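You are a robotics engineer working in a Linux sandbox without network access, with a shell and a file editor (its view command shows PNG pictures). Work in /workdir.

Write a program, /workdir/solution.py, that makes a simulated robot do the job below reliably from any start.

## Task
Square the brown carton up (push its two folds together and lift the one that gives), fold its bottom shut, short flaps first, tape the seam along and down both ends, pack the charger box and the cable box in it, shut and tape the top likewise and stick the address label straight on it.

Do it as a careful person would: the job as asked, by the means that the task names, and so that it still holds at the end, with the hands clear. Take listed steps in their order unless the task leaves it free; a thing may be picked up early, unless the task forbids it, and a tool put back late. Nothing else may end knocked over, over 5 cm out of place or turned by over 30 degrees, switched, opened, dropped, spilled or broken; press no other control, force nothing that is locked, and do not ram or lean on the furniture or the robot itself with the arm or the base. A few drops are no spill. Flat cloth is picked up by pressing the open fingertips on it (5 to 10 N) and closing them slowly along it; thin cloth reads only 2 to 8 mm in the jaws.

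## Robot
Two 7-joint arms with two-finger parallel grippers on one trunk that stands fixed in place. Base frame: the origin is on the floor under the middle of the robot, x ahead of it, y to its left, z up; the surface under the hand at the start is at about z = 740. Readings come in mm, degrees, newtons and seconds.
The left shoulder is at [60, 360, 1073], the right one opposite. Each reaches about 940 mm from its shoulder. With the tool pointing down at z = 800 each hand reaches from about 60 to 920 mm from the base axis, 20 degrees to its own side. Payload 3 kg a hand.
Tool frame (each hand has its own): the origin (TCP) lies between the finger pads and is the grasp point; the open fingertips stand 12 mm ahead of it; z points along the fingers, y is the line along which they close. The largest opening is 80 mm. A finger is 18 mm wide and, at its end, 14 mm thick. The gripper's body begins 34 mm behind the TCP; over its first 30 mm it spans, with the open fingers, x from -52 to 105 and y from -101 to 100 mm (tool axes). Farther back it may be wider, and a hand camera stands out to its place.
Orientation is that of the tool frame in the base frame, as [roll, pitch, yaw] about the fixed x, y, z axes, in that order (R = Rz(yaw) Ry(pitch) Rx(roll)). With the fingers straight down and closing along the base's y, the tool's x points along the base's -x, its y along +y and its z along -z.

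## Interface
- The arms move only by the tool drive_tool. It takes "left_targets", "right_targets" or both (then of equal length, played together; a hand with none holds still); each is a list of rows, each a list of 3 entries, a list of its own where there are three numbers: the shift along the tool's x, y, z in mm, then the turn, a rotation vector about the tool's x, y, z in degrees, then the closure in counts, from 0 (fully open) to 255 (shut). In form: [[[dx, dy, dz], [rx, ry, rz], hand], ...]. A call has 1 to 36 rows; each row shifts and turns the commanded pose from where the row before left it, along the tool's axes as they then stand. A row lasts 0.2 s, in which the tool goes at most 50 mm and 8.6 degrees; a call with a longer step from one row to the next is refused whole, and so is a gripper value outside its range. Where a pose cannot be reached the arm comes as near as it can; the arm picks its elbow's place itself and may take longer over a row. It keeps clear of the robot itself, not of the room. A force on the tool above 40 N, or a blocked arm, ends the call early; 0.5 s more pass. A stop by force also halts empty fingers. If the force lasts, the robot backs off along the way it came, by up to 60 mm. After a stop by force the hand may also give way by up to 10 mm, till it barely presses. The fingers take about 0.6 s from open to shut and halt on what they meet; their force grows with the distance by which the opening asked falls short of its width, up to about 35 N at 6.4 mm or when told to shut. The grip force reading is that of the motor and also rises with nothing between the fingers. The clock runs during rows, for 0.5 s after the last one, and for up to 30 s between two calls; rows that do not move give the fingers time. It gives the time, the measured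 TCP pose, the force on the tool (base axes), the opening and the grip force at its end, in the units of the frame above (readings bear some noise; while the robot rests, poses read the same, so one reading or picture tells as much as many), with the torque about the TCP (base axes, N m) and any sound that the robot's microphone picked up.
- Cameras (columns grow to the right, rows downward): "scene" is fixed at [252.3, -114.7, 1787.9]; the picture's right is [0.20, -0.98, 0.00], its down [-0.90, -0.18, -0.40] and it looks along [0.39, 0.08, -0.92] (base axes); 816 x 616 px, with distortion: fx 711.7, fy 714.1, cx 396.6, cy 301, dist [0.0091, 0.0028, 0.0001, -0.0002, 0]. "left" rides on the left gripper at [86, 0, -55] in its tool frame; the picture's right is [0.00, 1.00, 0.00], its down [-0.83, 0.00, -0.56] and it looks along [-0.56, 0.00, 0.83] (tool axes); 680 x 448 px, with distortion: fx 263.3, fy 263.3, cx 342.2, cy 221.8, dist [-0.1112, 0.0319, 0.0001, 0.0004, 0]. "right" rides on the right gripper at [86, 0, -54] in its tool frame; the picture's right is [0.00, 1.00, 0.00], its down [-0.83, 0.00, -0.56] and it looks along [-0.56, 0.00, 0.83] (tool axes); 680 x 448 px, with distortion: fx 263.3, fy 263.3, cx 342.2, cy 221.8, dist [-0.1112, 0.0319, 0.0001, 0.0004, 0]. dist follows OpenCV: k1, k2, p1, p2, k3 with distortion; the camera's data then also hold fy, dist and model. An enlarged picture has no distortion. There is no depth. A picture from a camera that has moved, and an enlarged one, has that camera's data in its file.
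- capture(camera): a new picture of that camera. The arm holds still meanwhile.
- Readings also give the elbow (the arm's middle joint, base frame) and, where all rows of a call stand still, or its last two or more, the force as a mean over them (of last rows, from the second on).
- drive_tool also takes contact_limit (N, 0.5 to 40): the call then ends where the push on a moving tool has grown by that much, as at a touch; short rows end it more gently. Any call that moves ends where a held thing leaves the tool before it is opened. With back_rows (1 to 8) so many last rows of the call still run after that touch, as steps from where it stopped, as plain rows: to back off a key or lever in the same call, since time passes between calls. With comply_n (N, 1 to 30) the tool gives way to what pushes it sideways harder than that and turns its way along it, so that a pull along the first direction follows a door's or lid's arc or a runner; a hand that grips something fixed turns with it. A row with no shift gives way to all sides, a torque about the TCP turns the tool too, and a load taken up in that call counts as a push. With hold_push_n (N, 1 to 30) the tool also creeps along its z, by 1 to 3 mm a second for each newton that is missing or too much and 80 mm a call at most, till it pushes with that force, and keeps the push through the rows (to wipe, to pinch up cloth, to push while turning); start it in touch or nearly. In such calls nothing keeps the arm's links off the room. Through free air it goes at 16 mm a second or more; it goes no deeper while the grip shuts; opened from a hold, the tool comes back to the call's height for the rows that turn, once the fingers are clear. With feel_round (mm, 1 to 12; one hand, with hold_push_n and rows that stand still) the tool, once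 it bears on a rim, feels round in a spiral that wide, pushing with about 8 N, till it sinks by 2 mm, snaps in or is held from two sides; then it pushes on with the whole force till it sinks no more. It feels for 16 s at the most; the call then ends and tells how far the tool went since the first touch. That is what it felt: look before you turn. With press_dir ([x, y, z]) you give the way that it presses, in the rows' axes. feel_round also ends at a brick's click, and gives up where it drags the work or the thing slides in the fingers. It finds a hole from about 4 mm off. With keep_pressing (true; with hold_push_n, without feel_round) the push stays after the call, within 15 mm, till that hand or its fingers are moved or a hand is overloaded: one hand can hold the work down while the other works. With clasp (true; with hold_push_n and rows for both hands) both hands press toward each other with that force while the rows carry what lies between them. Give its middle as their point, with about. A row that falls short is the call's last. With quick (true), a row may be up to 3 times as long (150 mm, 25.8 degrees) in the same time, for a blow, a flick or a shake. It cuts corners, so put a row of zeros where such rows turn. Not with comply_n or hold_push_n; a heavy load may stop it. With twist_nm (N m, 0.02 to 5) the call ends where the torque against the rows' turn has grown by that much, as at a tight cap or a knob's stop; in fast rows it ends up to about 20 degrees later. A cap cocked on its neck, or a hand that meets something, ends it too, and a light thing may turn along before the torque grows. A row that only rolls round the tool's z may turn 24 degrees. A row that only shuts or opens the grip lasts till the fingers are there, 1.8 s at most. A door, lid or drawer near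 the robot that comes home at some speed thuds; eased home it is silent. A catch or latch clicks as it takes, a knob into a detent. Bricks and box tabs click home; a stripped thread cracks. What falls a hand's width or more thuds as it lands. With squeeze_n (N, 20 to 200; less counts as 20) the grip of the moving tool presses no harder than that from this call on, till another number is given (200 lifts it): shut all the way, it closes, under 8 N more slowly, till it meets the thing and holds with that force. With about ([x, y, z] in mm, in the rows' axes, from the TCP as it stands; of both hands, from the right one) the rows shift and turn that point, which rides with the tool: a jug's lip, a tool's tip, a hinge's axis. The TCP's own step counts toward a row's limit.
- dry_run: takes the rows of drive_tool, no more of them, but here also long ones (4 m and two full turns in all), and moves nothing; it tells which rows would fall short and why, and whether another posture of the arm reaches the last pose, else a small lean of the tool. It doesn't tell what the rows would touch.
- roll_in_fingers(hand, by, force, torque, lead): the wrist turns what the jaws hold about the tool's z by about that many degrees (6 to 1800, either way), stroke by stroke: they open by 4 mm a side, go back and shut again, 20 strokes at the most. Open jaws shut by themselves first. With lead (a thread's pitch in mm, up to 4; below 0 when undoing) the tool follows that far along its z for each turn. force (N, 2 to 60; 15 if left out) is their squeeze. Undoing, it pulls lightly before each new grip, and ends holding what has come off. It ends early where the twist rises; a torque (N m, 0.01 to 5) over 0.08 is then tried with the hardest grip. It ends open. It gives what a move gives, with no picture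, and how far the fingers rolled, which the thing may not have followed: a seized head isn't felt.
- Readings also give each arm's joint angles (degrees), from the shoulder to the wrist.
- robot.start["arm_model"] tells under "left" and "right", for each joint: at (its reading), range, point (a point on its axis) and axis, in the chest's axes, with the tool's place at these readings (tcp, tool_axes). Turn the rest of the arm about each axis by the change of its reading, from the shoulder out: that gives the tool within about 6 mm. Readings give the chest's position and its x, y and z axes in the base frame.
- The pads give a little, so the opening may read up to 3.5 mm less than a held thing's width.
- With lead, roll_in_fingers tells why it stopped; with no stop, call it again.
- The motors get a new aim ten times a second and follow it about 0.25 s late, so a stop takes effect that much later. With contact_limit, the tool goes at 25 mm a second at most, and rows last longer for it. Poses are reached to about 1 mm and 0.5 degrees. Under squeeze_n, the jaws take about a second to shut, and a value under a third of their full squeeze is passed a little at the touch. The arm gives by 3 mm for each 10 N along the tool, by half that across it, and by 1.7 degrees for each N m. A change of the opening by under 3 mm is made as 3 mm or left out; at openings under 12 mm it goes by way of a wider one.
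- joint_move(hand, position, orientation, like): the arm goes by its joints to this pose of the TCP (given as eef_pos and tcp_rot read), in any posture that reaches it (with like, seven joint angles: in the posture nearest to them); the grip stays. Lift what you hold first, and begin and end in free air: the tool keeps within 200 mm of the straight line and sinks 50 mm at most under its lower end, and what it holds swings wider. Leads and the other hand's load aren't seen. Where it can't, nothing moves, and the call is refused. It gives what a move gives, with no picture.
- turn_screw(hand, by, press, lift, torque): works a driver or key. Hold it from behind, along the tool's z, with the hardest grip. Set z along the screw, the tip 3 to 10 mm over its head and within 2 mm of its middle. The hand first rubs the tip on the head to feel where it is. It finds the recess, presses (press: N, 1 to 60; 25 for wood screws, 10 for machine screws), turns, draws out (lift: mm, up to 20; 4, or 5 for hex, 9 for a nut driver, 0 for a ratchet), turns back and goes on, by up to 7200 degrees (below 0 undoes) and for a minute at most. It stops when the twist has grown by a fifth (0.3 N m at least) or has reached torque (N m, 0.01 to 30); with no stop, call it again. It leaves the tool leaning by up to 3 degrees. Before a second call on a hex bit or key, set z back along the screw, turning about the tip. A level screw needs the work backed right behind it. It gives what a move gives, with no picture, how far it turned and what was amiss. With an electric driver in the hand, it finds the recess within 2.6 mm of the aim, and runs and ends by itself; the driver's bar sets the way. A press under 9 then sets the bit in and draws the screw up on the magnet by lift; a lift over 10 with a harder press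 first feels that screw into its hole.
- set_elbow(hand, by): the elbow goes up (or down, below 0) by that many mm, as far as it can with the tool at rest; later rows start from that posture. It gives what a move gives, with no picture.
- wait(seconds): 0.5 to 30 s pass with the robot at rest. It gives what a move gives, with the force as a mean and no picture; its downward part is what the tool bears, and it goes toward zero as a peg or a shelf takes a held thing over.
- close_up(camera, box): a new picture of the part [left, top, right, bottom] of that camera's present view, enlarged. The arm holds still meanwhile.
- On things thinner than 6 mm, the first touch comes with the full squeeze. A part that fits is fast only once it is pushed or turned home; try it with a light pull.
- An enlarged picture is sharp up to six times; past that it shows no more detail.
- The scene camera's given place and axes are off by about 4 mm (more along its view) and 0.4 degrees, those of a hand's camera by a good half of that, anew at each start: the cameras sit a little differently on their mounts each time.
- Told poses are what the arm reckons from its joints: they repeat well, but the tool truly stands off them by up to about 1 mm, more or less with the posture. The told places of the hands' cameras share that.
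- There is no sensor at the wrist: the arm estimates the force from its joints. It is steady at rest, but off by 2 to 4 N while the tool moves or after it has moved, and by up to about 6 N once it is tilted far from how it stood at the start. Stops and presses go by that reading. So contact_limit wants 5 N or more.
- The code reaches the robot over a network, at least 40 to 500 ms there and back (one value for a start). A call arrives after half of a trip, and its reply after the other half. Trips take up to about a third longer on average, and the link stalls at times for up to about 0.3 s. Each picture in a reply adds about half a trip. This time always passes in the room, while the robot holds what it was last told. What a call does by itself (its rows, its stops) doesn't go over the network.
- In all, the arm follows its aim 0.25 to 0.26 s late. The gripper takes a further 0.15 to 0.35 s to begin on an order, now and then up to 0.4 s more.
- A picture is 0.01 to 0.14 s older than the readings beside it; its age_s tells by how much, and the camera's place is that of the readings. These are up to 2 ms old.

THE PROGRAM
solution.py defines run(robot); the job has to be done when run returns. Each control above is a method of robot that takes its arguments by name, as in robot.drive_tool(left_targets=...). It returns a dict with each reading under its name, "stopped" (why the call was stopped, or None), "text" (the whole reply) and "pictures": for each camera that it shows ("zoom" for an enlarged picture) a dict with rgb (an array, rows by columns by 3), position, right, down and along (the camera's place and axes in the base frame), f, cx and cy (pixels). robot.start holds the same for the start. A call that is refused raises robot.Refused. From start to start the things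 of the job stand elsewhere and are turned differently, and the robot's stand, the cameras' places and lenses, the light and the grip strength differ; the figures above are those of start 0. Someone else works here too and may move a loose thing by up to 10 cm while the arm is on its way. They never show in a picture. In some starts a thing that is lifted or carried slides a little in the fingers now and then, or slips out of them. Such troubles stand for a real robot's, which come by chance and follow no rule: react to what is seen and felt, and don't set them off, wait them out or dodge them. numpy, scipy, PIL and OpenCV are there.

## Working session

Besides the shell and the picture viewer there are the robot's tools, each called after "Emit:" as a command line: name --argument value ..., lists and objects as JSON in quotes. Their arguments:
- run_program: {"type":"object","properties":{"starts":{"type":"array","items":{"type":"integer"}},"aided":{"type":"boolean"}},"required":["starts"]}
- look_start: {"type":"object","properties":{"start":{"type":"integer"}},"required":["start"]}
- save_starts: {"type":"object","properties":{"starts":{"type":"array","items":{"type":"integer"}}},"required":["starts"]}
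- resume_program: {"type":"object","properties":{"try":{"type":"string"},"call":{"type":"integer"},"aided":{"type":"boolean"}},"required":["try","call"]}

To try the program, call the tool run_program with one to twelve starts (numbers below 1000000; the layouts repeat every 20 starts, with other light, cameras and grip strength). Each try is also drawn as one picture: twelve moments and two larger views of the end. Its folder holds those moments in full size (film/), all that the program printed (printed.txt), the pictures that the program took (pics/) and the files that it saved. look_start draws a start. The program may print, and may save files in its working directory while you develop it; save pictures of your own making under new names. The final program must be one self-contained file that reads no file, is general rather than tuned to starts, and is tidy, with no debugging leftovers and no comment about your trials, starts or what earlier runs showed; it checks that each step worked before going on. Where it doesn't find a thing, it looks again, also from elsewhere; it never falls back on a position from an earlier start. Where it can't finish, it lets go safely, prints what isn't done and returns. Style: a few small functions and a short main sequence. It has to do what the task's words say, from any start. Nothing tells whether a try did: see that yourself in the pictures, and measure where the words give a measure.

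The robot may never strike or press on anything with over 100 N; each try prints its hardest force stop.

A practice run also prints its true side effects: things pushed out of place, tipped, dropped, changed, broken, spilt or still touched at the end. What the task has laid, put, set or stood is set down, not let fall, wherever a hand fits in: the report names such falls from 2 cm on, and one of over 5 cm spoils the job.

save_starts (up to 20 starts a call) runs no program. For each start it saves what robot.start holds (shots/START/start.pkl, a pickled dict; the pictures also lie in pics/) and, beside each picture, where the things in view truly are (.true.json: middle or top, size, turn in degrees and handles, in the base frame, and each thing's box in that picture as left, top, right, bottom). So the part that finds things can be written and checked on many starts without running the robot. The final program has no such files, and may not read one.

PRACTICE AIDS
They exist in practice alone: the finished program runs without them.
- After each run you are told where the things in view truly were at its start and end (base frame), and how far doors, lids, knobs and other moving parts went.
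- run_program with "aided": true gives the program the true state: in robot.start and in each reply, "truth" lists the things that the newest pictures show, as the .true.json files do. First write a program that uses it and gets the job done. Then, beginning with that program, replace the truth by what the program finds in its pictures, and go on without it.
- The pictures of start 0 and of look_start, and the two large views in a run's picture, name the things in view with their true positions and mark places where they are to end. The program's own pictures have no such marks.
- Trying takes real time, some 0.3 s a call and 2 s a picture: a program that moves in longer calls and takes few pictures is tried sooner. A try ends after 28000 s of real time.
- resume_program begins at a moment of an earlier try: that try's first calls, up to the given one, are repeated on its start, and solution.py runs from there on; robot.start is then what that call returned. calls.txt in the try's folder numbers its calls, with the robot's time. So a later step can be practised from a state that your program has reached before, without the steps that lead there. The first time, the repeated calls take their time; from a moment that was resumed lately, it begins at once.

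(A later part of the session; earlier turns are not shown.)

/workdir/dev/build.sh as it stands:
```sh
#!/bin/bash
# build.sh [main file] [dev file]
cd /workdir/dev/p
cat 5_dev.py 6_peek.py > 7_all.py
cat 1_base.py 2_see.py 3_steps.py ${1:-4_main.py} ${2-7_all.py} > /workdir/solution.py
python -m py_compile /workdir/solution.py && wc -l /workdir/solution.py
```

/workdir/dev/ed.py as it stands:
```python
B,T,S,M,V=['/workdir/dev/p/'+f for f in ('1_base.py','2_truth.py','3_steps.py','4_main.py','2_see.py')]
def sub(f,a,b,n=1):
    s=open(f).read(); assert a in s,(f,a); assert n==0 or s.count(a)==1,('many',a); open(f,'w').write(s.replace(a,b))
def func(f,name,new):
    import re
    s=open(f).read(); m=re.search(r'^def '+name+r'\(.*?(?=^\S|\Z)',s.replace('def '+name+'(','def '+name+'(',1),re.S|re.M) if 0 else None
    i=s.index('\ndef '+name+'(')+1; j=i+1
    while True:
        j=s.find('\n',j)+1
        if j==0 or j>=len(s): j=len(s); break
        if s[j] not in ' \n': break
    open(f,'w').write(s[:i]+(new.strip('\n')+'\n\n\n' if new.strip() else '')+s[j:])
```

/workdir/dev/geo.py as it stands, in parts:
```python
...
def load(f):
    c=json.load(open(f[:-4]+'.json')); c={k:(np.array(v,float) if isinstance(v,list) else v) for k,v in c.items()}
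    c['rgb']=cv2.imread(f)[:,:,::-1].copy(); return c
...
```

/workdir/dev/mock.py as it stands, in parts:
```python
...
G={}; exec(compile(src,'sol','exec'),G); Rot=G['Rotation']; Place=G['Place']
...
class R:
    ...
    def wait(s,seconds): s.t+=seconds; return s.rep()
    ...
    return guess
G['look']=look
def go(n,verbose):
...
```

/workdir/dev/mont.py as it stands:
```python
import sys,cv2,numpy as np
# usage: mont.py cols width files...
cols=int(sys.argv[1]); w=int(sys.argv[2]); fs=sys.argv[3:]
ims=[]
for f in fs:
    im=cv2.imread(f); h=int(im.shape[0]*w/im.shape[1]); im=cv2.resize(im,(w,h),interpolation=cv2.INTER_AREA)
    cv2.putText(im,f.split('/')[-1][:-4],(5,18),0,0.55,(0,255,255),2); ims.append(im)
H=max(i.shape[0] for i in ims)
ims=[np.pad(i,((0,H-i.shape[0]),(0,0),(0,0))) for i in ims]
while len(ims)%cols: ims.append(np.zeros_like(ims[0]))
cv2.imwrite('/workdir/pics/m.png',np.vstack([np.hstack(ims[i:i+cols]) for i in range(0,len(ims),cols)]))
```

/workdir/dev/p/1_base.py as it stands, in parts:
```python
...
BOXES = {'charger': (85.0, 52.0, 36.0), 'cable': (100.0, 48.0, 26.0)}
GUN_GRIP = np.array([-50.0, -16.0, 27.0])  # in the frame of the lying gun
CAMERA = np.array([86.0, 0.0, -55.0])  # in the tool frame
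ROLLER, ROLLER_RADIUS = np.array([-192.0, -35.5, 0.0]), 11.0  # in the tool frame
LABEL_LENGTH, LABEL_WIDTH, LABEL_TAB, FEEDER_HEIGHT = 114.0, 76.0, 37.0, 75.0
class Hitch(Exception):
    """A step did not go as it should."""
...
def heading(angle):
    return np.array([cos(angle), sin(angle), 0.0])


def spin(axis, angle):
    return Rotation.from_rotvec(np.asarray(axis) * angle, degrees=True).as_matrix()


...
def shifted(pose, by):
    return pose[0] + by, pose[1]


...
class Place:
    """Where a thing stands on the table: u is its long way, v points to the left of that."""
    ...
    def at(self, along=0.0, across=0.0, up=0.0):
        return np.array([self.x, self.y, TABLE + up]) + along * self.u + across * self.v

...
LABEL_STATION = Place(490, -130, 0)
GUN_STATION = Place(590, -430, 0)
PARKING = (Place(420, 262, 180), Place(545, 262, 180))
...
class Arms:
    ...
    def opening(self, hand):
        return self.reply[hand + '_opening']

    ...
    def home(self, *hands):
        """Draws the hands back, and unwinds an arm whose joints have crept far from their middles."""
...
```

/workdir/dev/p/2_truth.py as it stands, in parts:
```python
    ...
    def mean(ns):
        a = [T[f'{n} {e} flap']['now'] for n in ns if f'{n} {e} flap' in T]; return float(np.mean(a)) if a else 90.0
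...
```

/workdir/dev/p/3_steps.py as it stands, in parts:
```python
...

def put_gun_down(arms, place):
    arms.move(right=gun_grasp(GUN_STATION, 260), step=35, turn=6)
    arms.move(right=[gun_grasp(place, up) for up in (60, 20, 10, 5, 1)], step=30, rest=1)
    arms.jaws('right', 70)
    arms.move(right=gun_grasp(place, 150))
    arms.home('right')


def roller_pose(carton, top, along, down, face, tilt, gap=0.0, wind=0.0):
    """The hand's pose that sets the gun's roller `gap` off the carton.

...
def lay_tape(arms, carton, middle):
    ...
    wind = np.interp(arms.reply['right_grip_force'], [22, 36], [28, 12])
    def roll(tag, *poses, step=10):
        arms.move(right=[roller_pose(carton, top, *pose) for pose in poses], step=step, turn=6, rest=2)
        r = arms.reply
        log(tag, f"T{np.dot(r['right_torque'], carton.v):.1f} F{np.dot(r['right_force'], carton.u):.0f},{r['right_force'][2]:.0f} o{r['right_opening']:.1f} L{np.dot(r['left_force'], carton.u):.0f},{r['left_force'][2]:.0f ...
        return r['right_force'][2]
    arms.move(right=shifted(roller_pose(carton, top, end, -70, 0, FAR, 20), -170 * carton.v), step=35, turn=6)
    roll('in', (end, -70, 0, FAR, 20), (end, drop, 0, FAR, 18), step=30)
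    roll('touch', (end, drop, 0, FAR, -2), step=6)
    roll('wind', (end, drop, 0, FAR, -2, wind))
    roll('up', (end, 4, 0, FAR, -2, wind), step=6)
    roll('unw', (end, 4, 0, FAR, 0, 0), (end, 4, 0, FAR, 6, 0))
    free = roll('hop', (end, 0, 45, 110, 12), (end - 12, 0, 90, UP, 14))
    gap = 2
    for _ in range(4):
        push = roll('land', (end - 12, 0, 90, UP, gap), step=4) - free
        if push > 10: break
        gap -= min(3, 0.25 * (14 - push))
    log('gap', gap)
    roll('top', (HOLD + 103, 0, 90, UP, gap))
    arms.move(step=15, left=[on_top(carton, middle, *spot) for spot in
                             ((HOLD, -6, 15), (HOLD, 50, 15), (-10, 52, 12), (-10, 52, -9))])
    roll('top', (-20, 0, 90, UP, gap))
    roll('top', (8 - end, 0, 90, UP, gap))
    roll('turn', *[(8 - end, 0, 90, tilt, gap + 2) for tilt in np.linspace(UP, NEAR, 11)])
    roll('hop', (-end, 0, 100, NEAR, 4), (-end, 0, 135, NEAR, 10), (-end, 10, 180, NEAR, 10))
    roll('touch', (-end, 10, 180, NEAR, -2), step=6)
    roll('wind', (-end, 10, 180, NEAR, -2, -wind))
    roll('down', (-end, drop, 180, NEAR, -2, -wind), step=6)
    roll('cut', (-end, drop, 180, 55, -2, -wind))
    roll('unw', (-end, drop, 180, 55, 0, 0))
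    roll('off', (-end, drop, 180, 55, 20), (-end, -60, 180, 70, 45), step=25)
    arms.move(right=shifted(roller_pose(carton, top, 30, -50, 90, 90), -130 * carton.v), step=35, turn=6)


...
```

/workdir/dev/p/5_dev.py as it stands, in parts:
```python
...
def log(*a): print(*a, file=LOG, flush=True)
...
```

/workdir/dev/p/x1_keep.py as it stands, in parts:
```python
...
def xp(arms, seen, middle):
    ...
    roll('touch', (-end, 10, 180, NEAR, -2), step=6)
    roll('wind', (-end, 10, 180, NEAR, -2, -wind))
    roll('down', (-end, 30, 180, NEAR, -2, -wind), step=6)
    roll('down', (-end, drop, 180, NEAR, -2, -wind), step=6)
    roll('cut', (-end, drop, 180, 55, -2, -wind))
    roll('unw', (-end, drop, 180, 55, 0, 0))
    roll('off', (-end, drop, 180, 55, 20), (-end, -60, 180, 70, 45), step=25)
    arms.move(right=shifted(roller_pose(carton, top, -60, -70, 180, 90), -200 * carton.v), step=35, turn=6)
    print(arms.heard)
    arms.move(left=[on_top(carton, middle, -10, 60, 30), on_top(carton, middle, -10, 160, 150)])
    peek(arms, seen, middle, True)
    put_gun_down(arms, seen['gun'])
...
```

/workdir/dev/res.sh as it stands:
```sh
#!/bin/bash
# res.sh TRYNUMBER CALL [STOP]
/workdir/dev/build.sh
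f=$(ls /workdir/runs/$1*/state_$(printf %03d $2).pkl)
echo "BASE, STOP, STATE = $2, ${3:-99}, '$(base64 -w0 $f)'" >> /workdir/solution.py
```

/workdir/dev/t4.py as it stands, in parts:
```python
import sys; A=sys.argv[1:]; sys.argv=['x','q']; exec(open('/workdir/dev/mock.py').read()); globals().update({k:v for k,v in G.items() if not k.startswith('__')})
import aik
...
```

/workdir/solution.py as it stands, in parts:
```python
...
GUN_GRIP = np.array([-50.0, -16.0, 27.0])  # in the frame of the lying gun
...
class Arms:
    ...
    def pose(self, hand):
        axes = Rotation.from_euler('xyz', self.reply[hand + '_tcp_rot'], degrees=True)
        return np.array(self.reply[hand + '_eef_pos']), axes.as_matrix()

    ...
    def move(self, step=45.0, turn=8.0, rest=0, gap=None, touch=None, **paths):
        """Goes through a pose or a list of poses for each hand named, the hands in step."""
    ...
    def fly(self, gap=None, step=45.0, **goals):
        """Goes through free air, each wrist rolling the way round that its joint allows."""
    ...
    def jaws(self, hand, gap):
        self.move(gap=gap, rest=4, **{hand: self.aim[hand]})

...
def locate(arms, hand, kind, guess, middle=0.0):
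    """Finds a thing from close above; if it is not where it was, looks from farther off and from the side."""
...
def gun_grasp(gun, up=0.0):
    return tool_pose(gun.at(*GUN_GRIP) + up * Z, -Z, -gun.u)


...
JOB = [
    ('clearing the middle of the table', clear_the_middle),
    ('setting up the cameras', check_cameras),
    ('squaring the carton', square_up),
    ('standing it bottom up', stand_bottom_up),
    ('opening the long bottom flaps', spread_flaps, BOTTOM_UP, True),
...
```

Emit:
run_program --starts '[1,3,4]' --aided true

```text
start 1: the program ran to its end; ended at 394 s after 160 calls; force stops 1, the hardest at 40 N; side effects: pc carton right is still touched; picture: runs/049_start1/film.png
truly, at the start (base frame, mm): brown carton middle [629.0, -121.0, 742.0], turned -107.0 degrees; charger box middle [653.0, 101.0, 758.0], turned -41.0 degrees; brown carton inside top [586.0, -108.0, 813.0], turned -107.0 degrees; cable box middle [710.0, 241.0, 753.0], turned -124.0 degrees; address label middle [876.0, 153.0, 815.0], turned -79.0 degrees; brown carton back wall middle [588.0, -254.0, 751.0], turned to 178.0 degrees (shut 90.0, open 0.0); brown carton back top flap middle [671.0, -279.0, 751.0], turned to 0.0 degrees (shut 90.0, open 0.0); brown carton back bottom flap middle [506.0, -230.0, 751.0], turned to 0.0 degrees (shut 90.0, open 0.0); red tape gun middle [645.0, -484.0, 769.0], turned 7.0 degrees; brown carton front top flap middle [711.0, -145.0, 742.0], turned to 0.0 degrees (shut 90.0, open 0.0); brown carton left wall middle [637.0, -92.0, 748.0], turned to 2.0 degrees (shut 90.0, open 0.0); brown carton front bottom flap middle [546.0, -96.0, 742.0], turned to 0.0 degrees (shut 90.0, open 0.0); brown carton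 left top flap middle [716.0, -115.0, 748.0], turned to 0.0 degrees (shut 90.0, open 0.0); brown carton left bottom flap middle [558.0, -68.0, 748.0], turned to 0.0 degrees (shut 90.0, open 0.0); leaflet middle [979.0, -169.0, 873.0], turned -91.0 degrees
truly, at the end (base frame, mm): brown carton middle [619.0, 63.0, 844.0], turned 66.0 degrees; charger box middle [419.0, 264.0, 758.0], turned -90.0 degrees; cable box middle [545.0, 264.0, 753.0], turned -90.0 degrees; address label middle [876.0, 153.0, 815.0], turned -79.0 degrees; brown carton right wall middle [591.0, -3.0, 945.0], turned to 90.5 degrees (shut 90.0, open 0.0); brown carton right top flap middle [516.0, 30.0, 945.0], turned to 0.0 degrees (shut 90.0, open 0.0); brown carton right bottom flap middle [636.0, -22.0, 910.0], turned to 87.4 degrees (shut 90.0, open 0.0); brown carton back wall middle [563.0, -69.0, 844.0], turned to 89.5 degrees (shut 90.0, open 0.0); brown carton front top flap middle [540.0, 96.0, 844.0], turned to 1.3 degrees (shut 90.0, open 0.0); brown carton back top flap middle [483.0, -35.0, 844.0], turned to 0.1 degrees (shut 90.0, open 0.0); brown carton back bottom flap middle [640.0, -72.0, 843.0], turned to 52.6 degrees (shut 90.0, open 0.0); brown carton front bottom flap middle [675.0, 8.0, 844.0], turned to 52.7 degrees (shut 90.0, open 0.0); brown carton left bottom flap middle [635.0, -23.0, 777.0], turned to 87.4 degrees (shut 90.0, open 0.0); brown carton left wall middle [591.0, -4.0, 742.0], turned to 90.5 degrees (shut 90.0, open 0.0); brown carton left top flap middle [515.0, 28.0, 742.0], turned to 0.3 degrees (shut 90.0, open 0.0); label feeder middle [902.0, 158.0, 777.0], turned -79.0 degrees
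truly, parts that move: brown carton back wall turns from 90 (shut) to 0 (open) degrees: 178 at the start, 45 to 178 on the way, 89.5 at the end; brown carton back top flap turns from 90 (shut) to 0 (open) degrees: 0 at the start, -0.5 to 2.1 on the way, 0.1 at the end; brown carton back bottom flap turns from 90 (shut) to 0 (open) degrees: 0 at the start, -56.7 to 91.3 on the way, 52.6 at the end; brown carton front top flap turns from 90 (shut) to 0 (open) degrees: 0 at the start, 0 to 5.5 on the way, 1.3 at the end; brown carton left wall turns from 90 (shut) to 0 (open) degrees: 2 at the start, 2 to 135 on the way, 90.5 at the end; brown carton front bottom flap turns from 90 (shut) to 0 (open) degrees: 0 at the start, -62.9 to 91.3 on the way, 52.7 at the end; brown carton left top flap turns from 90 (shut) to 0 (open) degrees: 0 at the start, 0 to 0.3 on the way, 0.3 at the end; brown carton left bottom flap turns from 90 (shut) to 0 (open) degrees: 0 at the start, 0 to 156 on the way, 87.4 at the end
HITCH ['spread_flaps:638', 'both:203', 'move:156'] stopped in row 5 (right hand): the force on the tool passed its limit at 40 N (the readings are from after the stop); the commanded pose is now the measured one

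start 3: the program ran to its end; ended at 747 s after 306 calls; force stops 0; side effects: none; picture: runs/049_start3/film.png
truly, at the start (base frame, mm): brown carton middle [657.0, -209.0, 742.0], turned -108.0 degrees; charger box middle [616.0, 23.0, 758.0], turned 47.0 degrees; brown carton inside top [614.0, -195.0, 813.0], turned -108.0 degrees; cable box middle [456.0, 166.0, 753.0], turned 154.0 degrees; address label middle [795.0, 62.0, 815.0], turned -104.0 degrees; brown carton back wall middle [613.0, -341.0, 751.0], turned to 178.0 degrees (shut 90.0, open 0.0); brown carton right wall middle [603.0, -370.0, 744.0], turned to 2.0 degrees (shut 90.0, open 0.0); brown carton back bottom flap middle [531.0, -314.0, 751.0], turned to 0.0 degrees (shut 90.0, open 0.0); brown carton back top flap middle [695.0, -368.0, 751.0], turned to 0.0 degrees (shut 90.0, open 0.0); brown carton right bottom flap middle [525.0, -344.0, 744.0], turned to -0.0 degrees (shut 90.0, open 0.0); brown carton right top flap middle [682.0, -396.0, 744.0], turned to -0.0 degrees (shut 90.0, open 0.0); brown carton left wall middle [666.0, -180.0, 748.0], turned to 2.0 degrees (shut 90.0, open 0.0); brown carton front bottom flap middle [575.0, -181.0, 742.0], turned to 0.0 degrees (shut 90.0, open 0.0); brown carton front top flap middle [739.0, -236.0, 742.0], turned to 0.0 degrees (shut 90.0, open 0.0); leaflet middle [893.0, -335.0, 873.0], turned -99.0 degrees; brown carton left bottom flap middle [588.0, -154.0, 748.0], turned to 0.0 degrees (shut 90.0, open 0.0)
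truly, at the end (base frame, mm): brown carton middle [481.0, -41.0, 792.0], turned 6.0 degrees; address label middle [490.0, -93.0, 845.0], turned -84.0 degrees; brown carton back top flap middle [496.0, -148.0, 843.0], turned to 90.0 degrees (shut 90.0, open 0.0); brown carton left top flap middle [425.0, -118.0, 839.0], turned to 89.9 degrees (shut 90.0, open 0.0); brown carton back wall middle [500.0, -183.0, 793.0], turned to 91.7 degrees (shut 90.0, open 0.0); brown carton right top flap middle [557.0, -106.0, 839.0], turned to 89.9 degrees (shut 90.0, open 0.0); brown carton front top flap middle [485.0, -76.0, 843.0], turned to 90.2 degrees (shut 90.0, open 0.0); brown carton left wall middle [389.0, -123.0, 792.0], turned to 88.3 degrees (shut 90.0, open 0.0)
truly, parts that move: brown carton back wall turns from 90 (shut) to 0 (open) degrees: 178 at the start, 45 to 178 on the way, 91.7 at the end; brown carton right wall turns from 90 (shut) to 0 (open) degrees: 2 at the start, 2 to 135 on the way, 88.3 at the end; brown carton back bottom flap turns from 90 (shut) to 0 (open) degrees: 0 at the start, -58 to 90.7 on the way, 89.9 at the end; brown carton back top flap turns from 90 (shut) to 0 (open) degrees: 0 at the start, -54.8 to 90.4 on the way, 90 at the end; brown carton right bottom flap turns from 90 (shut) to 0 (open) degrees: -0 at the start, -0 to 157.7 on the way, 89.7 at the end; brown carton right top flap turns from 90 (shut) to 0 (open) degrees: -0 at the start, -24.4 to 155.7 on the way, 89.9 at the end; brown carton left wall turns from 90 (shut) to 0 (open) degrees: 2 at the start, 2 to 135 on the way, 88.3 at the end; brown carton front bottom flap turns from 90 (shut) to 0 (open) degrees: 0 at the start, -60.9 to 90.5 on the way, 89.9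 at the end

start 4: the program ran to its end; ended at 141 s after 59 calls; force stops 1, the hardest at 41 N; side effects: pc carton back is still touched; pc carton left is still touched; picture: runs/049_start4/film.png
truly, at the start (base frame, mm): brown carton middle [517.0, -236.0, 742.0], turned -34.0 degrees; charger box middle [738.0, -102.0, 758.0], turned -131.0 degrees; brown carton inside top [493.0, -274.0, 813.0], turned -34.0 degrees; cable box middle [573.0, 122.0, 753.0], turned -129.0 degrees; address label middle [810.0, 75.0, 815.0], turned -72.0 degrees; brown carton back bottom flap middle [586.0, -386.0, 751.0], turned to 0.0 degrees (shut 90.0, open 0.0); brown carton right bottom flap middle [614.0, -399.0, 744.0], turned to -0.0 degrees (shut 90.0, open 0.0); red tape gun middle [579.0, -603.0, 769.0], turned 37.0 degrees; brown carton back wall middle [634.0, -314.0, 751.0], turned to 178.0 degrees (shut 90.0, open 0.0); brown carton front bottom flap middle [470.0, -308.0, 742.0], turned to 0.0 degrees (shut 90.0, open 0.0); label feeder middle [834.0, 83.0, 777.0], turned -72.0 degrees; brown carton left bottom flap middle [447.0, -289.0, 748.0], turned to 0.0 degrees (shut 90.0, open 0.0); brown carton left top flap middle [538.0, -151.0, 748.0], turned to 0.0 degrees (shut 90.0, open 0.0); brown carton left wall middle [492.0, -220.0, 748.0], turned to 2.0 degrees (shut 90.0, open 0.0); brown carton front top flap middle [565.0, -164.0, 742.0], turned to 0.0 degrees (shut 90.0, open 0.0); brown carton back top flap middle [682.0, -242.0, 751.0], turned to 0.0 degrees (shut 90.0, open 0.0)
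truly, at the end (base frame, mm): brown carton middle [483.0, -34.0, 742.0], turned -102.0 degrees; charger box middle [542.0, 261.0, 758.0], turned -90.0 degrees; brown carton inside top [440.0, -25.0, 813.0], turned -102.0 degrees; cable box middle [417.0, 262.0, 753.0], turned -90.0 degrees; address label middle [810.0, 75.0, 815.0], turned -72.0 degrees; brown carton left wall middle [494.0, 19.0, 797.0], turned to 47.6 degrees (shut 90.0, open 0.0); brown carton right wall middle [453.0, -180.0, 794.0], turned to 47.6 degrees (shut 90.0, open 0.0); brown carton left top flap middle [575.0, 2.0, 797.0], turned to 0.0 degrees (shut 90.0, open 0.0); brown carton back wall middle [464.0, -127.0, 849.0], turned to 132.4 degrees (shut 90.0, open 0.0); brown carton left bottom flap middle [414.0, 35.0, 797.0], turned to 0.0 degrees (shut 90.0, open 0.0); brown carton right top flap middle [534.0, -196.0, 794.0], turned to 0.0 degrees (shut 90.0, open 0.0); brown carton right bottom flap middle [373.0, -163.0, 794.0], turned to -0.0 degrees (shut 90.0, open 0.0); brown carton back top flap middle [549.0, -144.0, 849.0], turned to 0.0 degrees (shut 90.0, open 0.0); brown carton back bottom flap middle [380.0, -109.0, 849.0], turned to 0.0 degrees (shut 90.0, open 0.0); brown carton front top flap middle [568.0, -52.0, 742.0], turned to 0.2 degrees (shut 90.0, open 0.0); brown carton front bottom flap middle [399.0, -17.0, 742.0], turned to 0.1 degrees (shut 90.0, open 0.0)
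truly, parts that move: brown carton back bottom flap turns from 90 (shut) to 0 (open) degrees: 0 at the start, 0 to 0 on the way, 0 at the end; brown carton right bottom flap turns from 90 (shut) to 0 (open) degrees: -0 at the start, -0 to -0 on the way, -0 at the end; brown carton back wall turns from 90 (shut) to 0 (open) degrees: 178 at the start, 132.4 to 178 on the way, 132.4 at the end; brown carton front bottom flap turns from 90 (shut) to 0 (open) degrees: 0 at the start, 0 to 0.1 on the way, 0.1 at the end; brown carton left bottom flap turns from 90 (shut) to 0 (open) degrees: 0 at the start, 0 to 0 on the way, 0 at the end; brown carton left top flap turns from 90 (shut) to 0 (open) degrees: 0 at the start, 0 to 0 on the way, 0 at the end; brown carton left wall turns from 90 (shut) to 0 (open) degrees: 2 at the start, 2 to 47.6 on the way, 47.6 at the end; brown carton front top flap turns from 90 (shut) to 0 (open) degrees: 0 at the start, 0 to 0.2 on the way, 0.2 at the end
HITCH ['square_up:548', 'both:203', 'move:156'] stopped in row 19 (right hand): the force on the tool passed its limit at 41 N (the readings are from after the stop); the commanded pose is now the measured one
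```

```bash
cd /workdir; for s in 1 3; do echo start $s; grep -E '^(in|touch|wind|up|unw|hop|land|gap|top|turn|down|cut|off) ' runs/049_start$s/log.txt; grep -m1 -E 'pick_gun.* o2' runs/049_start$s/log.txt; done; python dev/mont.py 3 520 runs/049_start3/pics/*zoom.png runs/049_start1/pics/*zoom.png
```

```text
start 1
in T0.1 F-2,-4 o22.1 L-3,22 
touch T0.1 F-2,-4 o22.1 L-3,22 
wind T-0.8 F4,-3 o32.8 L-4,23 
up T-0.9 F4,-5 o33.0 L-4,23 
unw T0.1 F-3,-4 o22.1 L-3,22 
hop T0.3 F-2,-5 o22.1 L-2,22 
land T0.7 F-2,12 o22.1 L-1,21 
gap 2
top T0.3 F-1,4 o22.1 L-2,22 
top T-0.9 F7,-3 o38.6 L-12,23 
top T-0.7 F2,3 o37.4 L-5,21 
turn T-0.1 F-3,1 o22.7 L-2,19 
hop T0.6 F-3,-4 o22.1 L-2,19 
touch T0.8 F-5,-4 o22.9 L-2,19 
wind T1.6 F-8,-4 o34.2 L-1,19 
down T1.4 F-8,-3 o34.2 L-1,19 
cut T1.1 F-10,-0 o34.2 L-1,18 
unw T0.5 F-3,-4 o25.3 L-1,19 
off T0.4 F-2,-4 o22.6 L-1,19 
#106 t249 pick_gun:736 R[600,-505,766] F[2,-1,1] T[-0.0,0.4,0.0] o22.1 g22 q[-26,34,10,123,-13,24,-14]
start 3
in T-0.1 F2,-1 o21.9 L-7,20 
touch T-0.4 F3,-5 o21.9 L-6,20 
wind T-1.3 F8,-4 o26.4 L-7,20  rip
up T-1.1 F10,-2 o26.5 L-7,21  rip
unw T-0.2 F2,-3 o21.9 L-6,20 
hop T-0.1 F3,-2 o21.9 L-6,20 
land T0.2 F4,7 o21.9 L-4,20  rip
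land T0.2 F4,10 o21.9 L-5,19 
gap 0.875
top T0.4 F2,8 o21.9 L-4,19  rip
top T0.4 F4,10 o21.9 L-4,21  rip, rip
top T0.3 F5,12 o21.9 L-4,21  rip, rip
turn T0.2 F1,-2 o21.9 L-5,23 
hop T0.3 F4,-3 o21.9 L-4,23 
touch T0.8 F-3,-5 o22.2 L-4,23  rip
wind T0.4 F2,-2 o24.8 L-3,24  rip
down T-1.0 F2,8 o22.6 L-3,24 
cut T-1.2 F1,7 o25.0 L-3,24  rip
unw T-1.6 F3,9 o31.6 L-3,24 
off T0.1 F1,-4 o21.9 L-3,23  rip
in T-0.2 F3,-3 o21.9 L-4,12 
touch T-0.5 F4,-3 o21.9 L-4,11 
wind T-1.2 F10,-2 o26.5 L-7,12  rip
up T-1.1 F10,-3 o26.6 L-7,12  rip
unw T-0.2 F1,-4 o21.9 L-6,12 
hop T0.0 F1,-3 o21.9 L-6,12 
land T0.1 F1,4 o21.9 L-3,10  rip
land T0.2 F1,7 o21.9 L-3,10 
gap 0.4249999999999998
top T0.3 F4,9 o21.9 L-3,10  rip
top T0.3 F3,8 o21.9 L-3,13  rip, rip
top T0.3 F1,8 o21.9 L-3,13  rip, rip
turn T0.3 F3,-2 o21.9 L-3,14 
hop T0.4 F4,-3 o21.9 L-3,14 
touch T1.1 F-2,-2 o22.6 L-3,14  rip
wind T0.4 F2,-1 o24.0 L-3,14  rip
down T-0.9 F3,6 o22.3 L-3,12 
cut T-1.0 F3,6 o24.8 L-2,14  rip, rip
unw T-1.8 F3,10 o31.0 L-2,14  rip
off T0.3 F2,-4 o21.9 L-2,12  rip
#106 t253 pick_gun:736 R[530,-637,768] F[-3,2,4] T[0.0,0.0,0.1] o21.9 g33 q[-33,32,2,126,-3,23,-22]
```

View /workdir/pics/m.png

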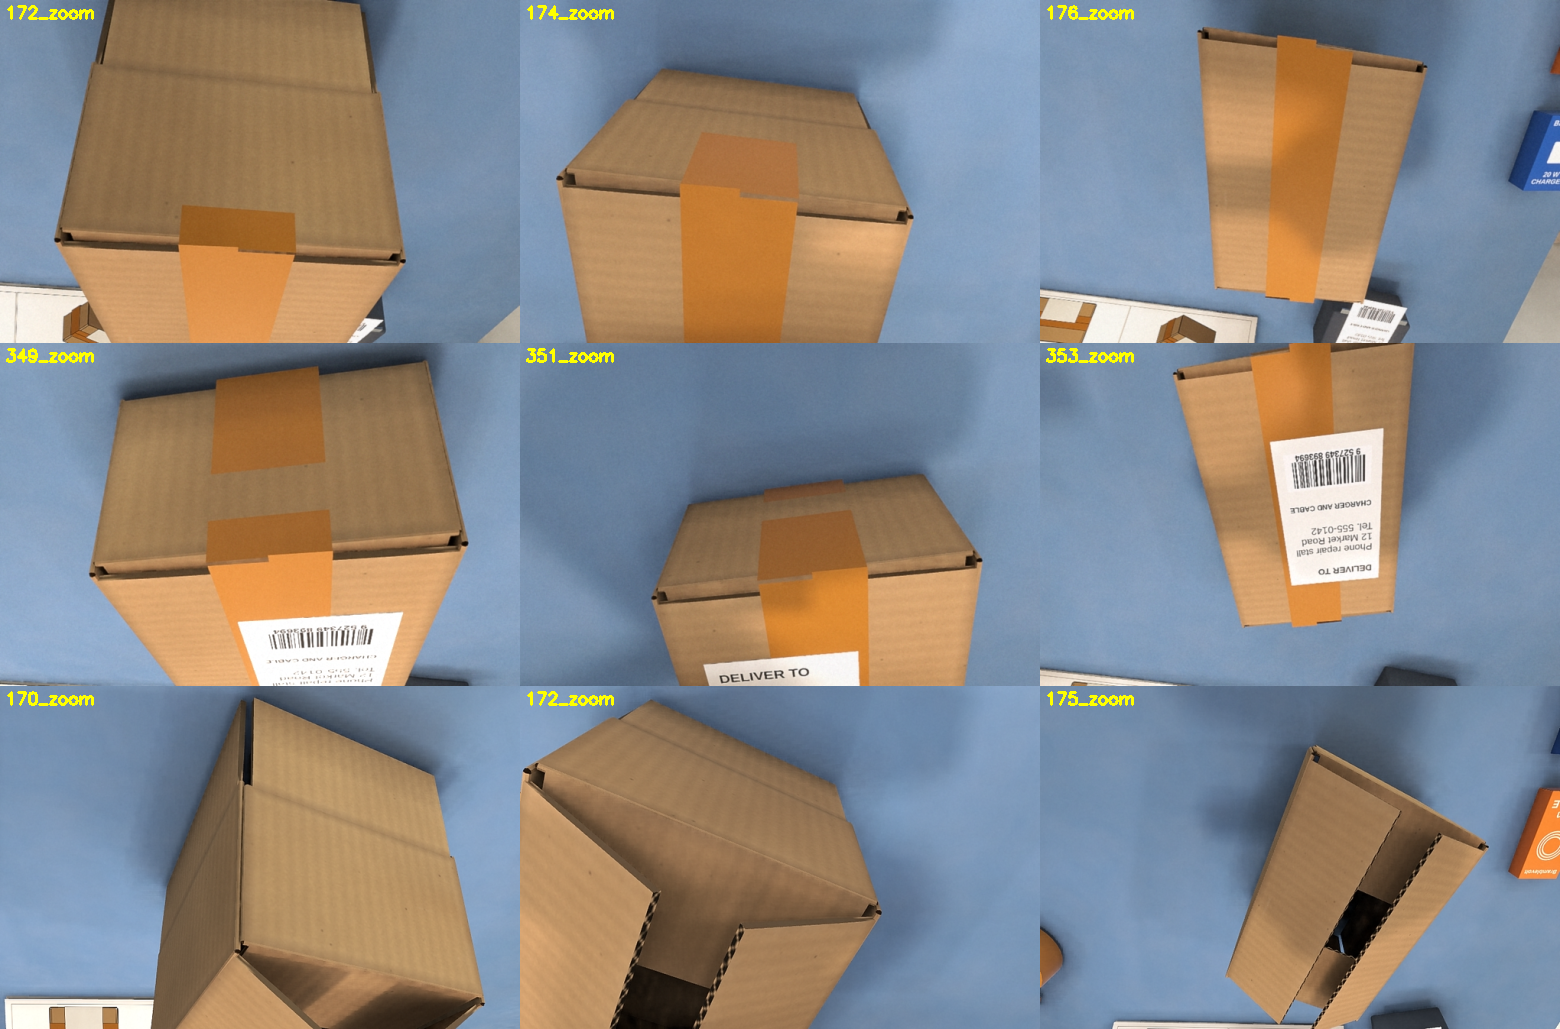

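```bash
cd /workdir/dev
grep '==' ../runs/049_start1/log.txt; tail -12 ../runs/049_start4/log.txt; cat > p/x2.py <<'E'
def xp(arms, seen):
    def say(tag, pic=False):
        r = arms.robot.capture(camera='scene')
        t = [t for t in r['truth'] if 'gun' in t['name']] if isinstance(r['truth'], list) else [t for v in r['truth'].values() if isinstance(v, list) for t in v if 'gun' in t['name']]
        p, A = arms.pose('right')
        print(tag, t and ((A.T @ (np.array(t[0]['centre']) - p)).round(1), t[0]['yaw']), 'T', np.round(A.T @ arms.reply['right_torque'], 2), 'F', np.round(arms.reply['right_force']))
        if pic: arms.robot.capture(camera='right')
    gun = locate(arms, 'right', 'gun', seen['gun'])
    for gx in (-50, -38):
        GUN_GRIP[0] = gx
        arms.fly(right=gun_grasp(gun, 90), gap=70)
        arms.move(right=[gun_grasp(gun, 40), gun_grasp(gun)], step=15)
        arms.jaws('right', 0); say('shut', True)
        arms.move(right=gun_grasp(gun, 15), step=5); say('15')
        arms.move(right=gun_grasp(gun, 70), step=15); say('70')
        arms.robot.wait(seconds=3); say('wait', True)
        arms.move(right=[gun_grasp(gun, up) for up in (20, 10, 5, 1)], step=20, rest=1); say('down')
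        arms.jaws('right', 70)
        arms.move(right=gun_grasp(gun, 90))
JOB[8] = ('x', xp)
E
n=$(grep '== 8' ../runs/049_start1/log.txt | sed 's/.*@//'); echo $n; ./res.sh 049_start1 $n 9; cat p/x2.py >> ../solution.py; python - <<'E'
import pickle; t=pickle.load(open('/workdir/runs/049_start1/look_006.pkl','rb'))['truth']; print(type(t), str(t)[:600])
E
```

```text
== 0 clearing the middle of the table @4
== 1 setting up the cameras @25
== 2 squaring the carton @45
== 3 standing it bottom up @58
== 4 opening the long bottom flaps @68
== 5 folding the short bottom flaps @75
== 6 turning it for the tape @82
== 7 folding the long bottom flaps @95
== 8 taking the tape gun @101
== 9 taping the bottom @107
== 10 peek @135
== 11 turning the carton over @142
== 12 opening the long top flaps @158
#50 t119 look:903 R[483,-174,1136] F[1,0,-2] T[-0.0,0.1,0.1] o80.0 g0 q[78,-26,-46,127,-20,73,-60]
#51 t119 r flat 471,-103,-102 (0.6)
#52 t123 look:903 R[404,-108,1136] F[2,0,-2] T[-0.1,0.2,0.0] o80.0 g0 q[60,-25,-21,133,-9,71,44]
#53 t123 r flat 469,-110,-102 (0.5)
cal right [2.  3.9 0. ]
== 2 squaring the carton @53
#54 t126 look:903 R[404,-108,1136] F[2,0,-2] T[-0.1,0.3,0.1] o80.0 g0 q[60,-25,-21,133,-9,71,44]
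#55 t126 r flat 467,-106,-102 (0.4)
#56 t131 square_up:544 L[507,80,872] F[0,-1,0] T[0.0,0.1,-0.1] o50.4 g0 q[38,15,-7,133,9,32,-77] R[430,-292,880] F[0,0,-2] T[0.1,0.2,-0.2] o50.0 g0 q[70,-14,-66,160,-27,29,-49]
#57 t133 square_up:545 L[507,80,753] F[0,0,2] T[-0.1,-0.1,-0.0] o50.4 g0 q[37,32,-4,129,16,18,-83] R[430,-292,760] F[1,0,-1] T[-0.1,0.1,0.2] o50.0 g0 q[52,24,-28,152,59,13,-112]
#58 t136 square_up:546 L[506,69,753] F[5,26,4] T[0.1,0.1,-0.5] o50.4 g0 q[39,33,-4,128,14,19,-81] R[432,-280,760] F[-5,-30,4] T[-0.2,0.3,0.3] o50.0 g0 q[54,25,-29,152,56,13,-107]
#59 t140 square_up:548 L[506,74,753] F[0,2,1] T[0.1,-0.0,-0.1] o50.4 g0 q[38,32,-4,129,14,19,-81] R[444,-233,860] F[0,-4,-1] T[0.1,0.2,0.2] o50.0 g0 q[90,4,-70,155,8,24,-65] stopped in row 19 (right hand): the force on the tool passed its limit at 41 N (the readings are from after the stop); the commanded pose is now the measured one
101
951 /workdir/solution.py
<class 'list'> [{'name': 'brown carton', 'centre': [629.0, -121.0, 742.0], 'size': [200.0, 101.0, 4.0], 'yaw': -107.0, 'tilt': 0, 'foot_top_z': [740.0, 743.0]}, {'name': 'charger box', 'centre': [653.0, 101.0, 758.0], 'size': [52.0, 85.0, 36.0], 'yaw': -41.0, 'tilt': 0, 'foot_top_z': [740.0, 776.0]}, {'name': 'brown carton inside', 'top': [586.0, -108.0, 813.0], 'size': [188.0, 128.0], 'yaw': -107.0}, {'name': 'cable box', 'centre': [710.0, 241.0, 753.0], 'size': [48.0, 100.0, 26.0], 'yaw': -124.0, 'tilt': 0, 'foot_top_z': [740.0, 766.0]}, {'name': 'address label', 'centre': [876.0, 153.0, 815.0], 'size': [7
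```

Emit:
resume_program --try "049_start1" --call 101 --aided true

```text
start 1: the program ran to its end; ended at 282 s after 34 calls; force stops 0; side effects: pc carton back bottom is still touched; pc carton front bottom is still touched; picture: runs/050_start1/film.png
truly, at the start (base frame, mm): brown carton middle [629.0, -121.0, 742.0], turned -107.0 degrees; charger box middle [653.0, 101.0, 758.0], turned -41.0 degrees; brown carton inside top [586.0, -108.0, 813.0], turned -107.0 degrees; cable box middle [710.0, 241.0, 753.0], turned -124.0 degrees; address label middle [876.0, 153.0, 815.0], turned -79.0 degrees; brown carton back wall middle [588.0, -254.0, 751.0], turned to 178.0 degrees (shut 90.0, open 0.0); brown carton back top flap middle [671.0, -279.0, 751.0], turned to 0.0 degrees (shut 90.0, open 0.0); brown carton back bottom flap middle [506.0, -230.0, 751.0], turned to 0.0 degrees (shut 90.0, open 0.0); red tape gun middle [645.0, -484.0, 769.0], turned 7.0 degrees; brown carton front top flap middle [711.0, -145.0, 742.0], turned to 0.0 degrees (shut 90.0, open 0.0); brown carton left wall middle [637.0, -92.0, 748.0], turned to 2.0 degrees (shut 90.0, open 0.0); brown carton front bottom flap middle [546.0, -96.0, 742.0], turned to 0.0 degrees (shut 90.0, open 0.0); brown carton left top flap middle [716.0, -115.0, 748.0], turned to 0.0 degrees (shut 90.0, open 0.0); brown carton left bottom flap middle [558.0, -68.0, 748.0], turned to 0.0 degrees (shut 90.0, open 0.0); leaflet middle [979.0, -169.0, 873.0], turned -91.0 degrees
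truly, at the end (base frame, mm): brown carton middle [544.0, 37.0, 861.0], turned 171.0 degrees; charger box middle [419.0, 264.0, 758.0], turned -90.0 degrees; brown carton inside top [532.0, -33.0, 906.0], turned 171.0 degrees; cable box middle [545.0, 264.0, 753.0], turned -90.0 degrees; address label middle [876.0, 153.0, 815.0], turned -79.0 degrees; brown carton right bottom flap middle [464.0, -24.0, 908.0], turned to 90.2 degrees (shut 90.0, open 0.0); brown carton back bottom flap middle [520.0, -68.0, 912.0], turned to 90.4 degrees (shut 90.0, open 0.0); brown carton front bottom flap middle [538.0, 2.0, 913.0], turned to 88.0 degrees (shut 90.0, open 0.0); brown carton right wall middle [429.0, -16.0, 861.0], turned to 87.3 degrees (shut 90.0, open 0.0); red tape gun middle [646.0, -481.0, 769.0], turned 8.0 degrees; brown carton back wall middle [514.0, -103.0, 861.0], turned to 92.7 degrees (shut 90.0, open 0.0); brown carton left bottom flap middle [595.0, -42.0, 908.0], turned to 90.5 degrees (shut 90.0, open 0.0); brown carton right top flap middle [429.0, -16.0, 779.0], turned to -0.0 degrees (shut 90.0, open 0.0); brown carton left wall middle [630.0, -50.0, 861.0], turned to 87.3 degrees (shut 90.0, open 0.0); brown carton back top flap middle [514.0, -103.0, 775.0], turned to 1.0 degrees (shut 90.0, open 0.0); brown carton front top flap middle [544.0, 37.0, 775.0], turned to 1.0 degrees (shut 90.0, open 0.0)
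truly, parts that move: brown carton back wall turns from 90 (shut) to 0 (open) degrees: 178 at the start, 45 to 178 on the way, 92.7 at the end; brown carton back top flap turns from 90 (shut) to 0 (open) degrees: 0 at the start, -0.1 to 2.1 on the way, 1 at the end; brown carton back bottom flap turns from 90 (shut) to 0 (open) degrees: 0 at the start, -56.7 to 90.4 on the way, 90.4 at the end; brown carton front top flap turns from 90 (shut) to 0 (open) degrees: 0 at the start, 0 to 1 on the way, 1 at the end; brown carton left wall turns from 90 (shut) to 0 (open) degrees: 2 at the start, 2 to 135 on the way, 87.3 at the end; brown carton front bottom flap turns from 90 (shut) to 0 (open) degrees: 0 at the start, -62.9 to 90.3 on the way, 88 at the end; brown carton left top flap turns from 90 (shut) to 0 (open) degrees: 0 at the start, 0 to 0 on the way, -0 at the end; brown carton left bottom flap turns from 90 (shut) to 0 (open) degrees: 0 at the start, 0 to 156 on the way, 90.5 at the end
shut (array([-47.9,  17.4,  -2.2]), 8.0) T [-0.23  0.14  0.12] F [ 0. -1.  4.]
15 (array([-48.4,  17.2,   0.8]), 8.0) T [0.08 0.27 0.07] F [ 0.  0. -4.]
70 (array([-46. ,  17.6,  11.9]), 8.0) T [-0.1   0.26 -0.05] F [ 0. -1. -4.]
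wait (array([-45.8,  16.7,  11.9]), 8.0) T [-0.1   0.26 -0.05] F [ 0. -1. -4.]
down (array([-48.4,  17.3,  -1.6]), 8.0) T [-0.06  0.03  0.03] F [ 0. -2. -1.]
shut (array([-36.4,  17.8,  -2.5]), 8.0) T [ 0.06 -0.25 -0.  ] F [ 0. -1. -0.]
15 (array([-37.4,  17.4,  -2.1]), 8.0) T [-0.02  0.34  0.04] F [ 0. -1. -4.]
70 (array([-37.4,  17.3,   2.9]), 8.0) T [-0.04  0.24  0.05] F [ 0. -2. -5.]
wait (array([-37.4,  17.3,   2.9]), 8.0) T [-0.04  0.24  0.05] F [ 0. -2. -5.]
down (array([-37. ,  17.2,  -1.2]), 8.0) T [ 0.15 -0.35  0.1 ] F [-0.  0. -2.]
```

```bash
cd /workdir; python dev/mont.py 2 600 $(ls runs/050_start1/pics/*_right.png | tail -4)
```

```text
(no output)
```

View /workdir/pics/m.png

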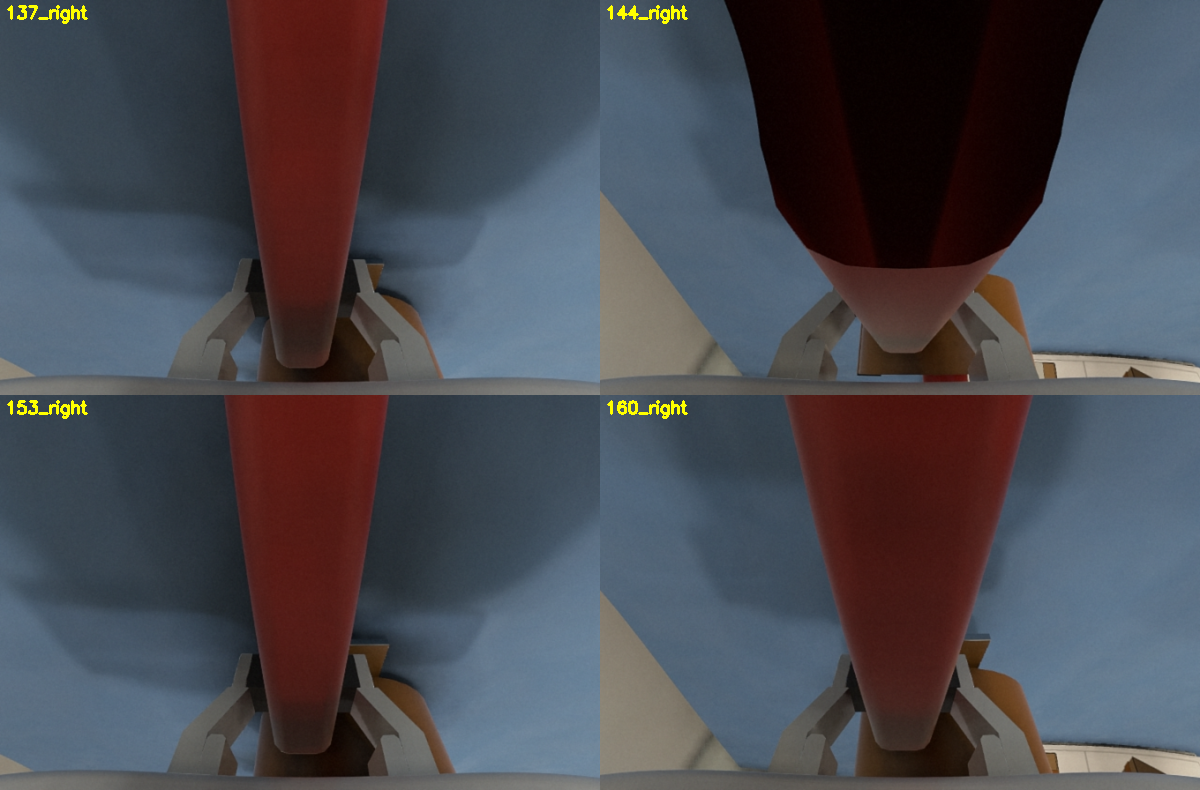

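```bash
cd /workdir/dev; cat > t5.py <<'E'
import json,cv2,numpy as np,glob
for f in sorted(glob.glob('/workdir/runs/050_start1/pics/*_right.png'))[-4:]:
    j=json.load(open(f[:-4]+'.json')); rgb=cv2.imread(f)[:,:,::-1]
    K=np.array([[j['f'],0,j['cx']],[0,j['fy'],j['cy']],[0,0,1]]); im=cv2.undistort(rgb,K,np.array(j['dist'])).astype(float)
    red=im[...,0]>1.5*np.maximum(im[...,1],im[...,2])
    P=[]
    for row in (20,80,140,200,260):
        w=red[row-5:row+6].sum()/11; d=j['f']*21/w; t=(row-j['cy'])/j['fy']
        P.append([86+d*(-.56-.83*t),-54+d*(.83-.56*t),w])
    P=np.array(P); k=np.polyfit(P[:,0],P[:,1],1); print(f[-13:],P.round(1).tolist(),np.degrees(np.arctan(k[0])).round(1),k[1].round(1))
E
python t5.py
```

```text
137_right.png [[88.3, -16.4, 185.1], [82.2, -16.4, 166.4], [74.7, -16.4, 147.8], [64.8, -16.2, 128.1], [51.2, -15.7, 108.0]] -1.1 -14.8
144_right.png [[87.0, -38.0, 434.7], [84.4, -38.0, 391.7], [81.4, -38.6, 360.5], [77.7, -39.2, 326.9], [71.9, -38.5, 266.6]] 2.8 -42.3
153_right.png [[88.2, -17.2, 189.5], [82.3, -17.3, 170.3], [74.9, -17.3, 151.1], [65.3, -17.1, 131.4], [51.9, -16.5, 110.5]] -1.1 -15.7
160_right.png [[87.5, -29.3, 281.6], [83.5, -28.6, 245.9], [78.1, -27.7, 210.8], [70.5, -26.4, 175.5], [59.1, -24.4, 139.8]] -9.7 -14.3
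```

```bash
cd /workdir/dev; python - <<'E'
from ed import *
sub(B,"GUN_GRIP = np.array([-50.0, -16.0, 27.0])  # in the frame of the lying gun","GUN_GRIP, GUN_NOSE = (-44.0, -16.0, 27.0), (147.0, -61.0, 0.0)  # in the frame of the lying gun")
sub(B,"np.array([-192.0, -35.5, 0.0])","np.array([-186.0, -35.5, 0.0])")
sub(B,"GUN_STATION = Place(590, -430, 0)","GUN_STATION = Place(545, -410, 0)")
func(S,'pick_gun','''
def gun_rising(angle):
    """The hand's pose as the gun stands up on its nose: held level, it would sag in the jaws."""
    nose, turn = GUN_STATION.at(*GUN_NOSE), spin(heading(GUN_STATION.yaw + 25), angle)
    point, axes = gun_grasp(GUN_STATION, 2)
    return nose + turn @ (point - nose), turn @ axes


def pick_gun(arms, seen):
    gun = seen['gun'] = locate(arms, 'right', 'gun', seen['gun'])
    arms.fly(right=gun_grasp(gun, 90), gap=70)
    arms.move(right=[gun_grasp(gun, 40), gun_grasp(gun)], step=15)
    arms.jaws('right', 0)
    if abs(arms.opening('right') - 22) > 4:
        raise Hitch('the tape gun is not in the jaws')
    arms.level = handle_angle(arms)
    arms.move(right=[gun_grasp(gun, 2), gun_grasp(GUN_STATION, 2)], step=20, turn=5)
    arms.move(right=[gun_rising(angle) for angle in range(5, 71, 5)] + [shifted(gun_rising(70), 120 * Z)], step=25)
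    log('sag', handle_angle(arms) - arms.level)
''')
func(S,'put_gun_down','''
def put_gun_down(arms, place):
    arms.move(right=shifted(gun_rising(70), 120 * Z), step=35, turn=6)
    arms.move(right=[shifted(gun_rising(70), 25 * Z), shifted(gun_rising(66), 8 * Z)]
              + [gun_rising(angle) for angle in range(60, -1, -5)], step=25)
    arms.move(right=[gun_grasp(place, 2), gun_grasp(place)], step=20, turn=5)
    arms.jaws('right', 70)
    arms.move(right=gun_grasp(place, 150))
    arms.home('right')
''')
s=open(V).read()
s+='''

def handle_angle(arms):
    """How far the held gun's handle has swung up toward the camera, judged by how wide it looks."""
    picture = arms.robot.capture(camera='right')['pictures']['right']
    band = picture['rgb'][70:90].astype(float)
    width = max((band[..., 0] > 1.5 * band[..., 1:].max(axis=2)).sum(axis=1).mean(), 1)
    return np.degrees(np.arctan(0.64 - 0.29 * picture['f'] / width))
'''
open(V,'w').write(s)
sub(S,"    roll('touch', (end, drop, 0, FAR, -2), step=6)\n    roll('wind', (end, drop, 0, FAR, -2, wind))\n    roll('up', (end, 4, 0, FAR, -2, wind), step=6)\n    roll('unw', (end, 4, 0, FAR, 0, 0), (end, 4, 0, FAR, 6, 0))",
"""    log('sag', handle_angle(arms) - arms.level)
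    for gap, wind in ((-2, 0), (-4, 0), (-6, 0), (-2, 4), (-2, 10), (-2, 18), (-2, 28)):
        roll(f'wind {gap} {wind}', (end, drop, 0, FAR, gap, wind), step=6)
        heard = arms.heard
        roll('up', (end, drop - 12, 0, FAR, gap, wind), step=6)
        if 'rip' in heard + arms.heard: break
    wind = 10
    roll('up', (end, 14, 0, FAR, -2, wind), step=6)
    roll('unw', (end, 14, 0, FAR, 0, 0), (end, 10, 0, FAR, 6, 0))""")
sub(S,"""(-end, 10, 180, NEAR, 10))
    roll('touch', (-end, 10, 180, NEAR, -2), step=6)
    roll('wind', (-end, 10, 180, NEAR, -2, -wind))""","""(-end, 24, 180, NEAR, 8))
    roll('touch', (-end, 24, 180, NEAR, -2), step=6)
    roll('wind', (-end, 24, 180, NEAR, -2, -wind))""")
sub(S,"    print(arms.heard)\n" if 0 else "    arms.move(right=shifted(roller_pose(carton, top, 30,","    log('sag', handle_angle(arms) - arms.level)\n    arms.move(right=shifted(roller_pose(carton, top, 30,")
m='/workdir/dev/mock.py'
sub(m,"G['look']=look","G['look']=look; G['handle_angle']=lambda a:0")
E
./res.sh 049_start1 101 11; python mock.py q 1 2 3| grep -v stand_b; python -c "
import numpy as np
for w in (166.4,170.3,245.9,391.7): print(np.degrees(np.arctan(0.64-0.29*263.3/w)))"
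```

```text
977 /workdir/solution.py
layout 1 time 705
  tape_seam 794 right m28 794 [ 766. -206. 1127.] [-39.  40.  47.  91.  70.  68.  91.] tab135 feed158 board-2
  tape_seam 799 right m10 799 [ 763.  -63. 1021.] [-27.  54.  52.  89.  69.  51. 109.] tab112 feed153 board21
layout 2 time 728
  tape_seam 794 right m28 794 [ 766. -206. 1127.] [-39.  40.  47.  91.  70.  68.  91.] tab135 feed121 board-2
  tape_seam 799 right m10 799 [ 763.  -63. 1021.] [-27.  54.  52.  89.  69.  51. 109.] tab112 feed121 board21
layout 3 time 720
  tape_seam 794 right m28 794 [ 766. -206. 1127.] [-39.  40.  47.  91.  70.  68.  91.] tab135 feed97 board-2
  tape_seam 799 right m10 799 [ 763.  -63. 1021.] [-27.  54.  52.  89.  69.  51. 109.] tab112 feed99 board21
10.26632963787721
10.848211591925358
18.235990149151814
23.992055304063655
```

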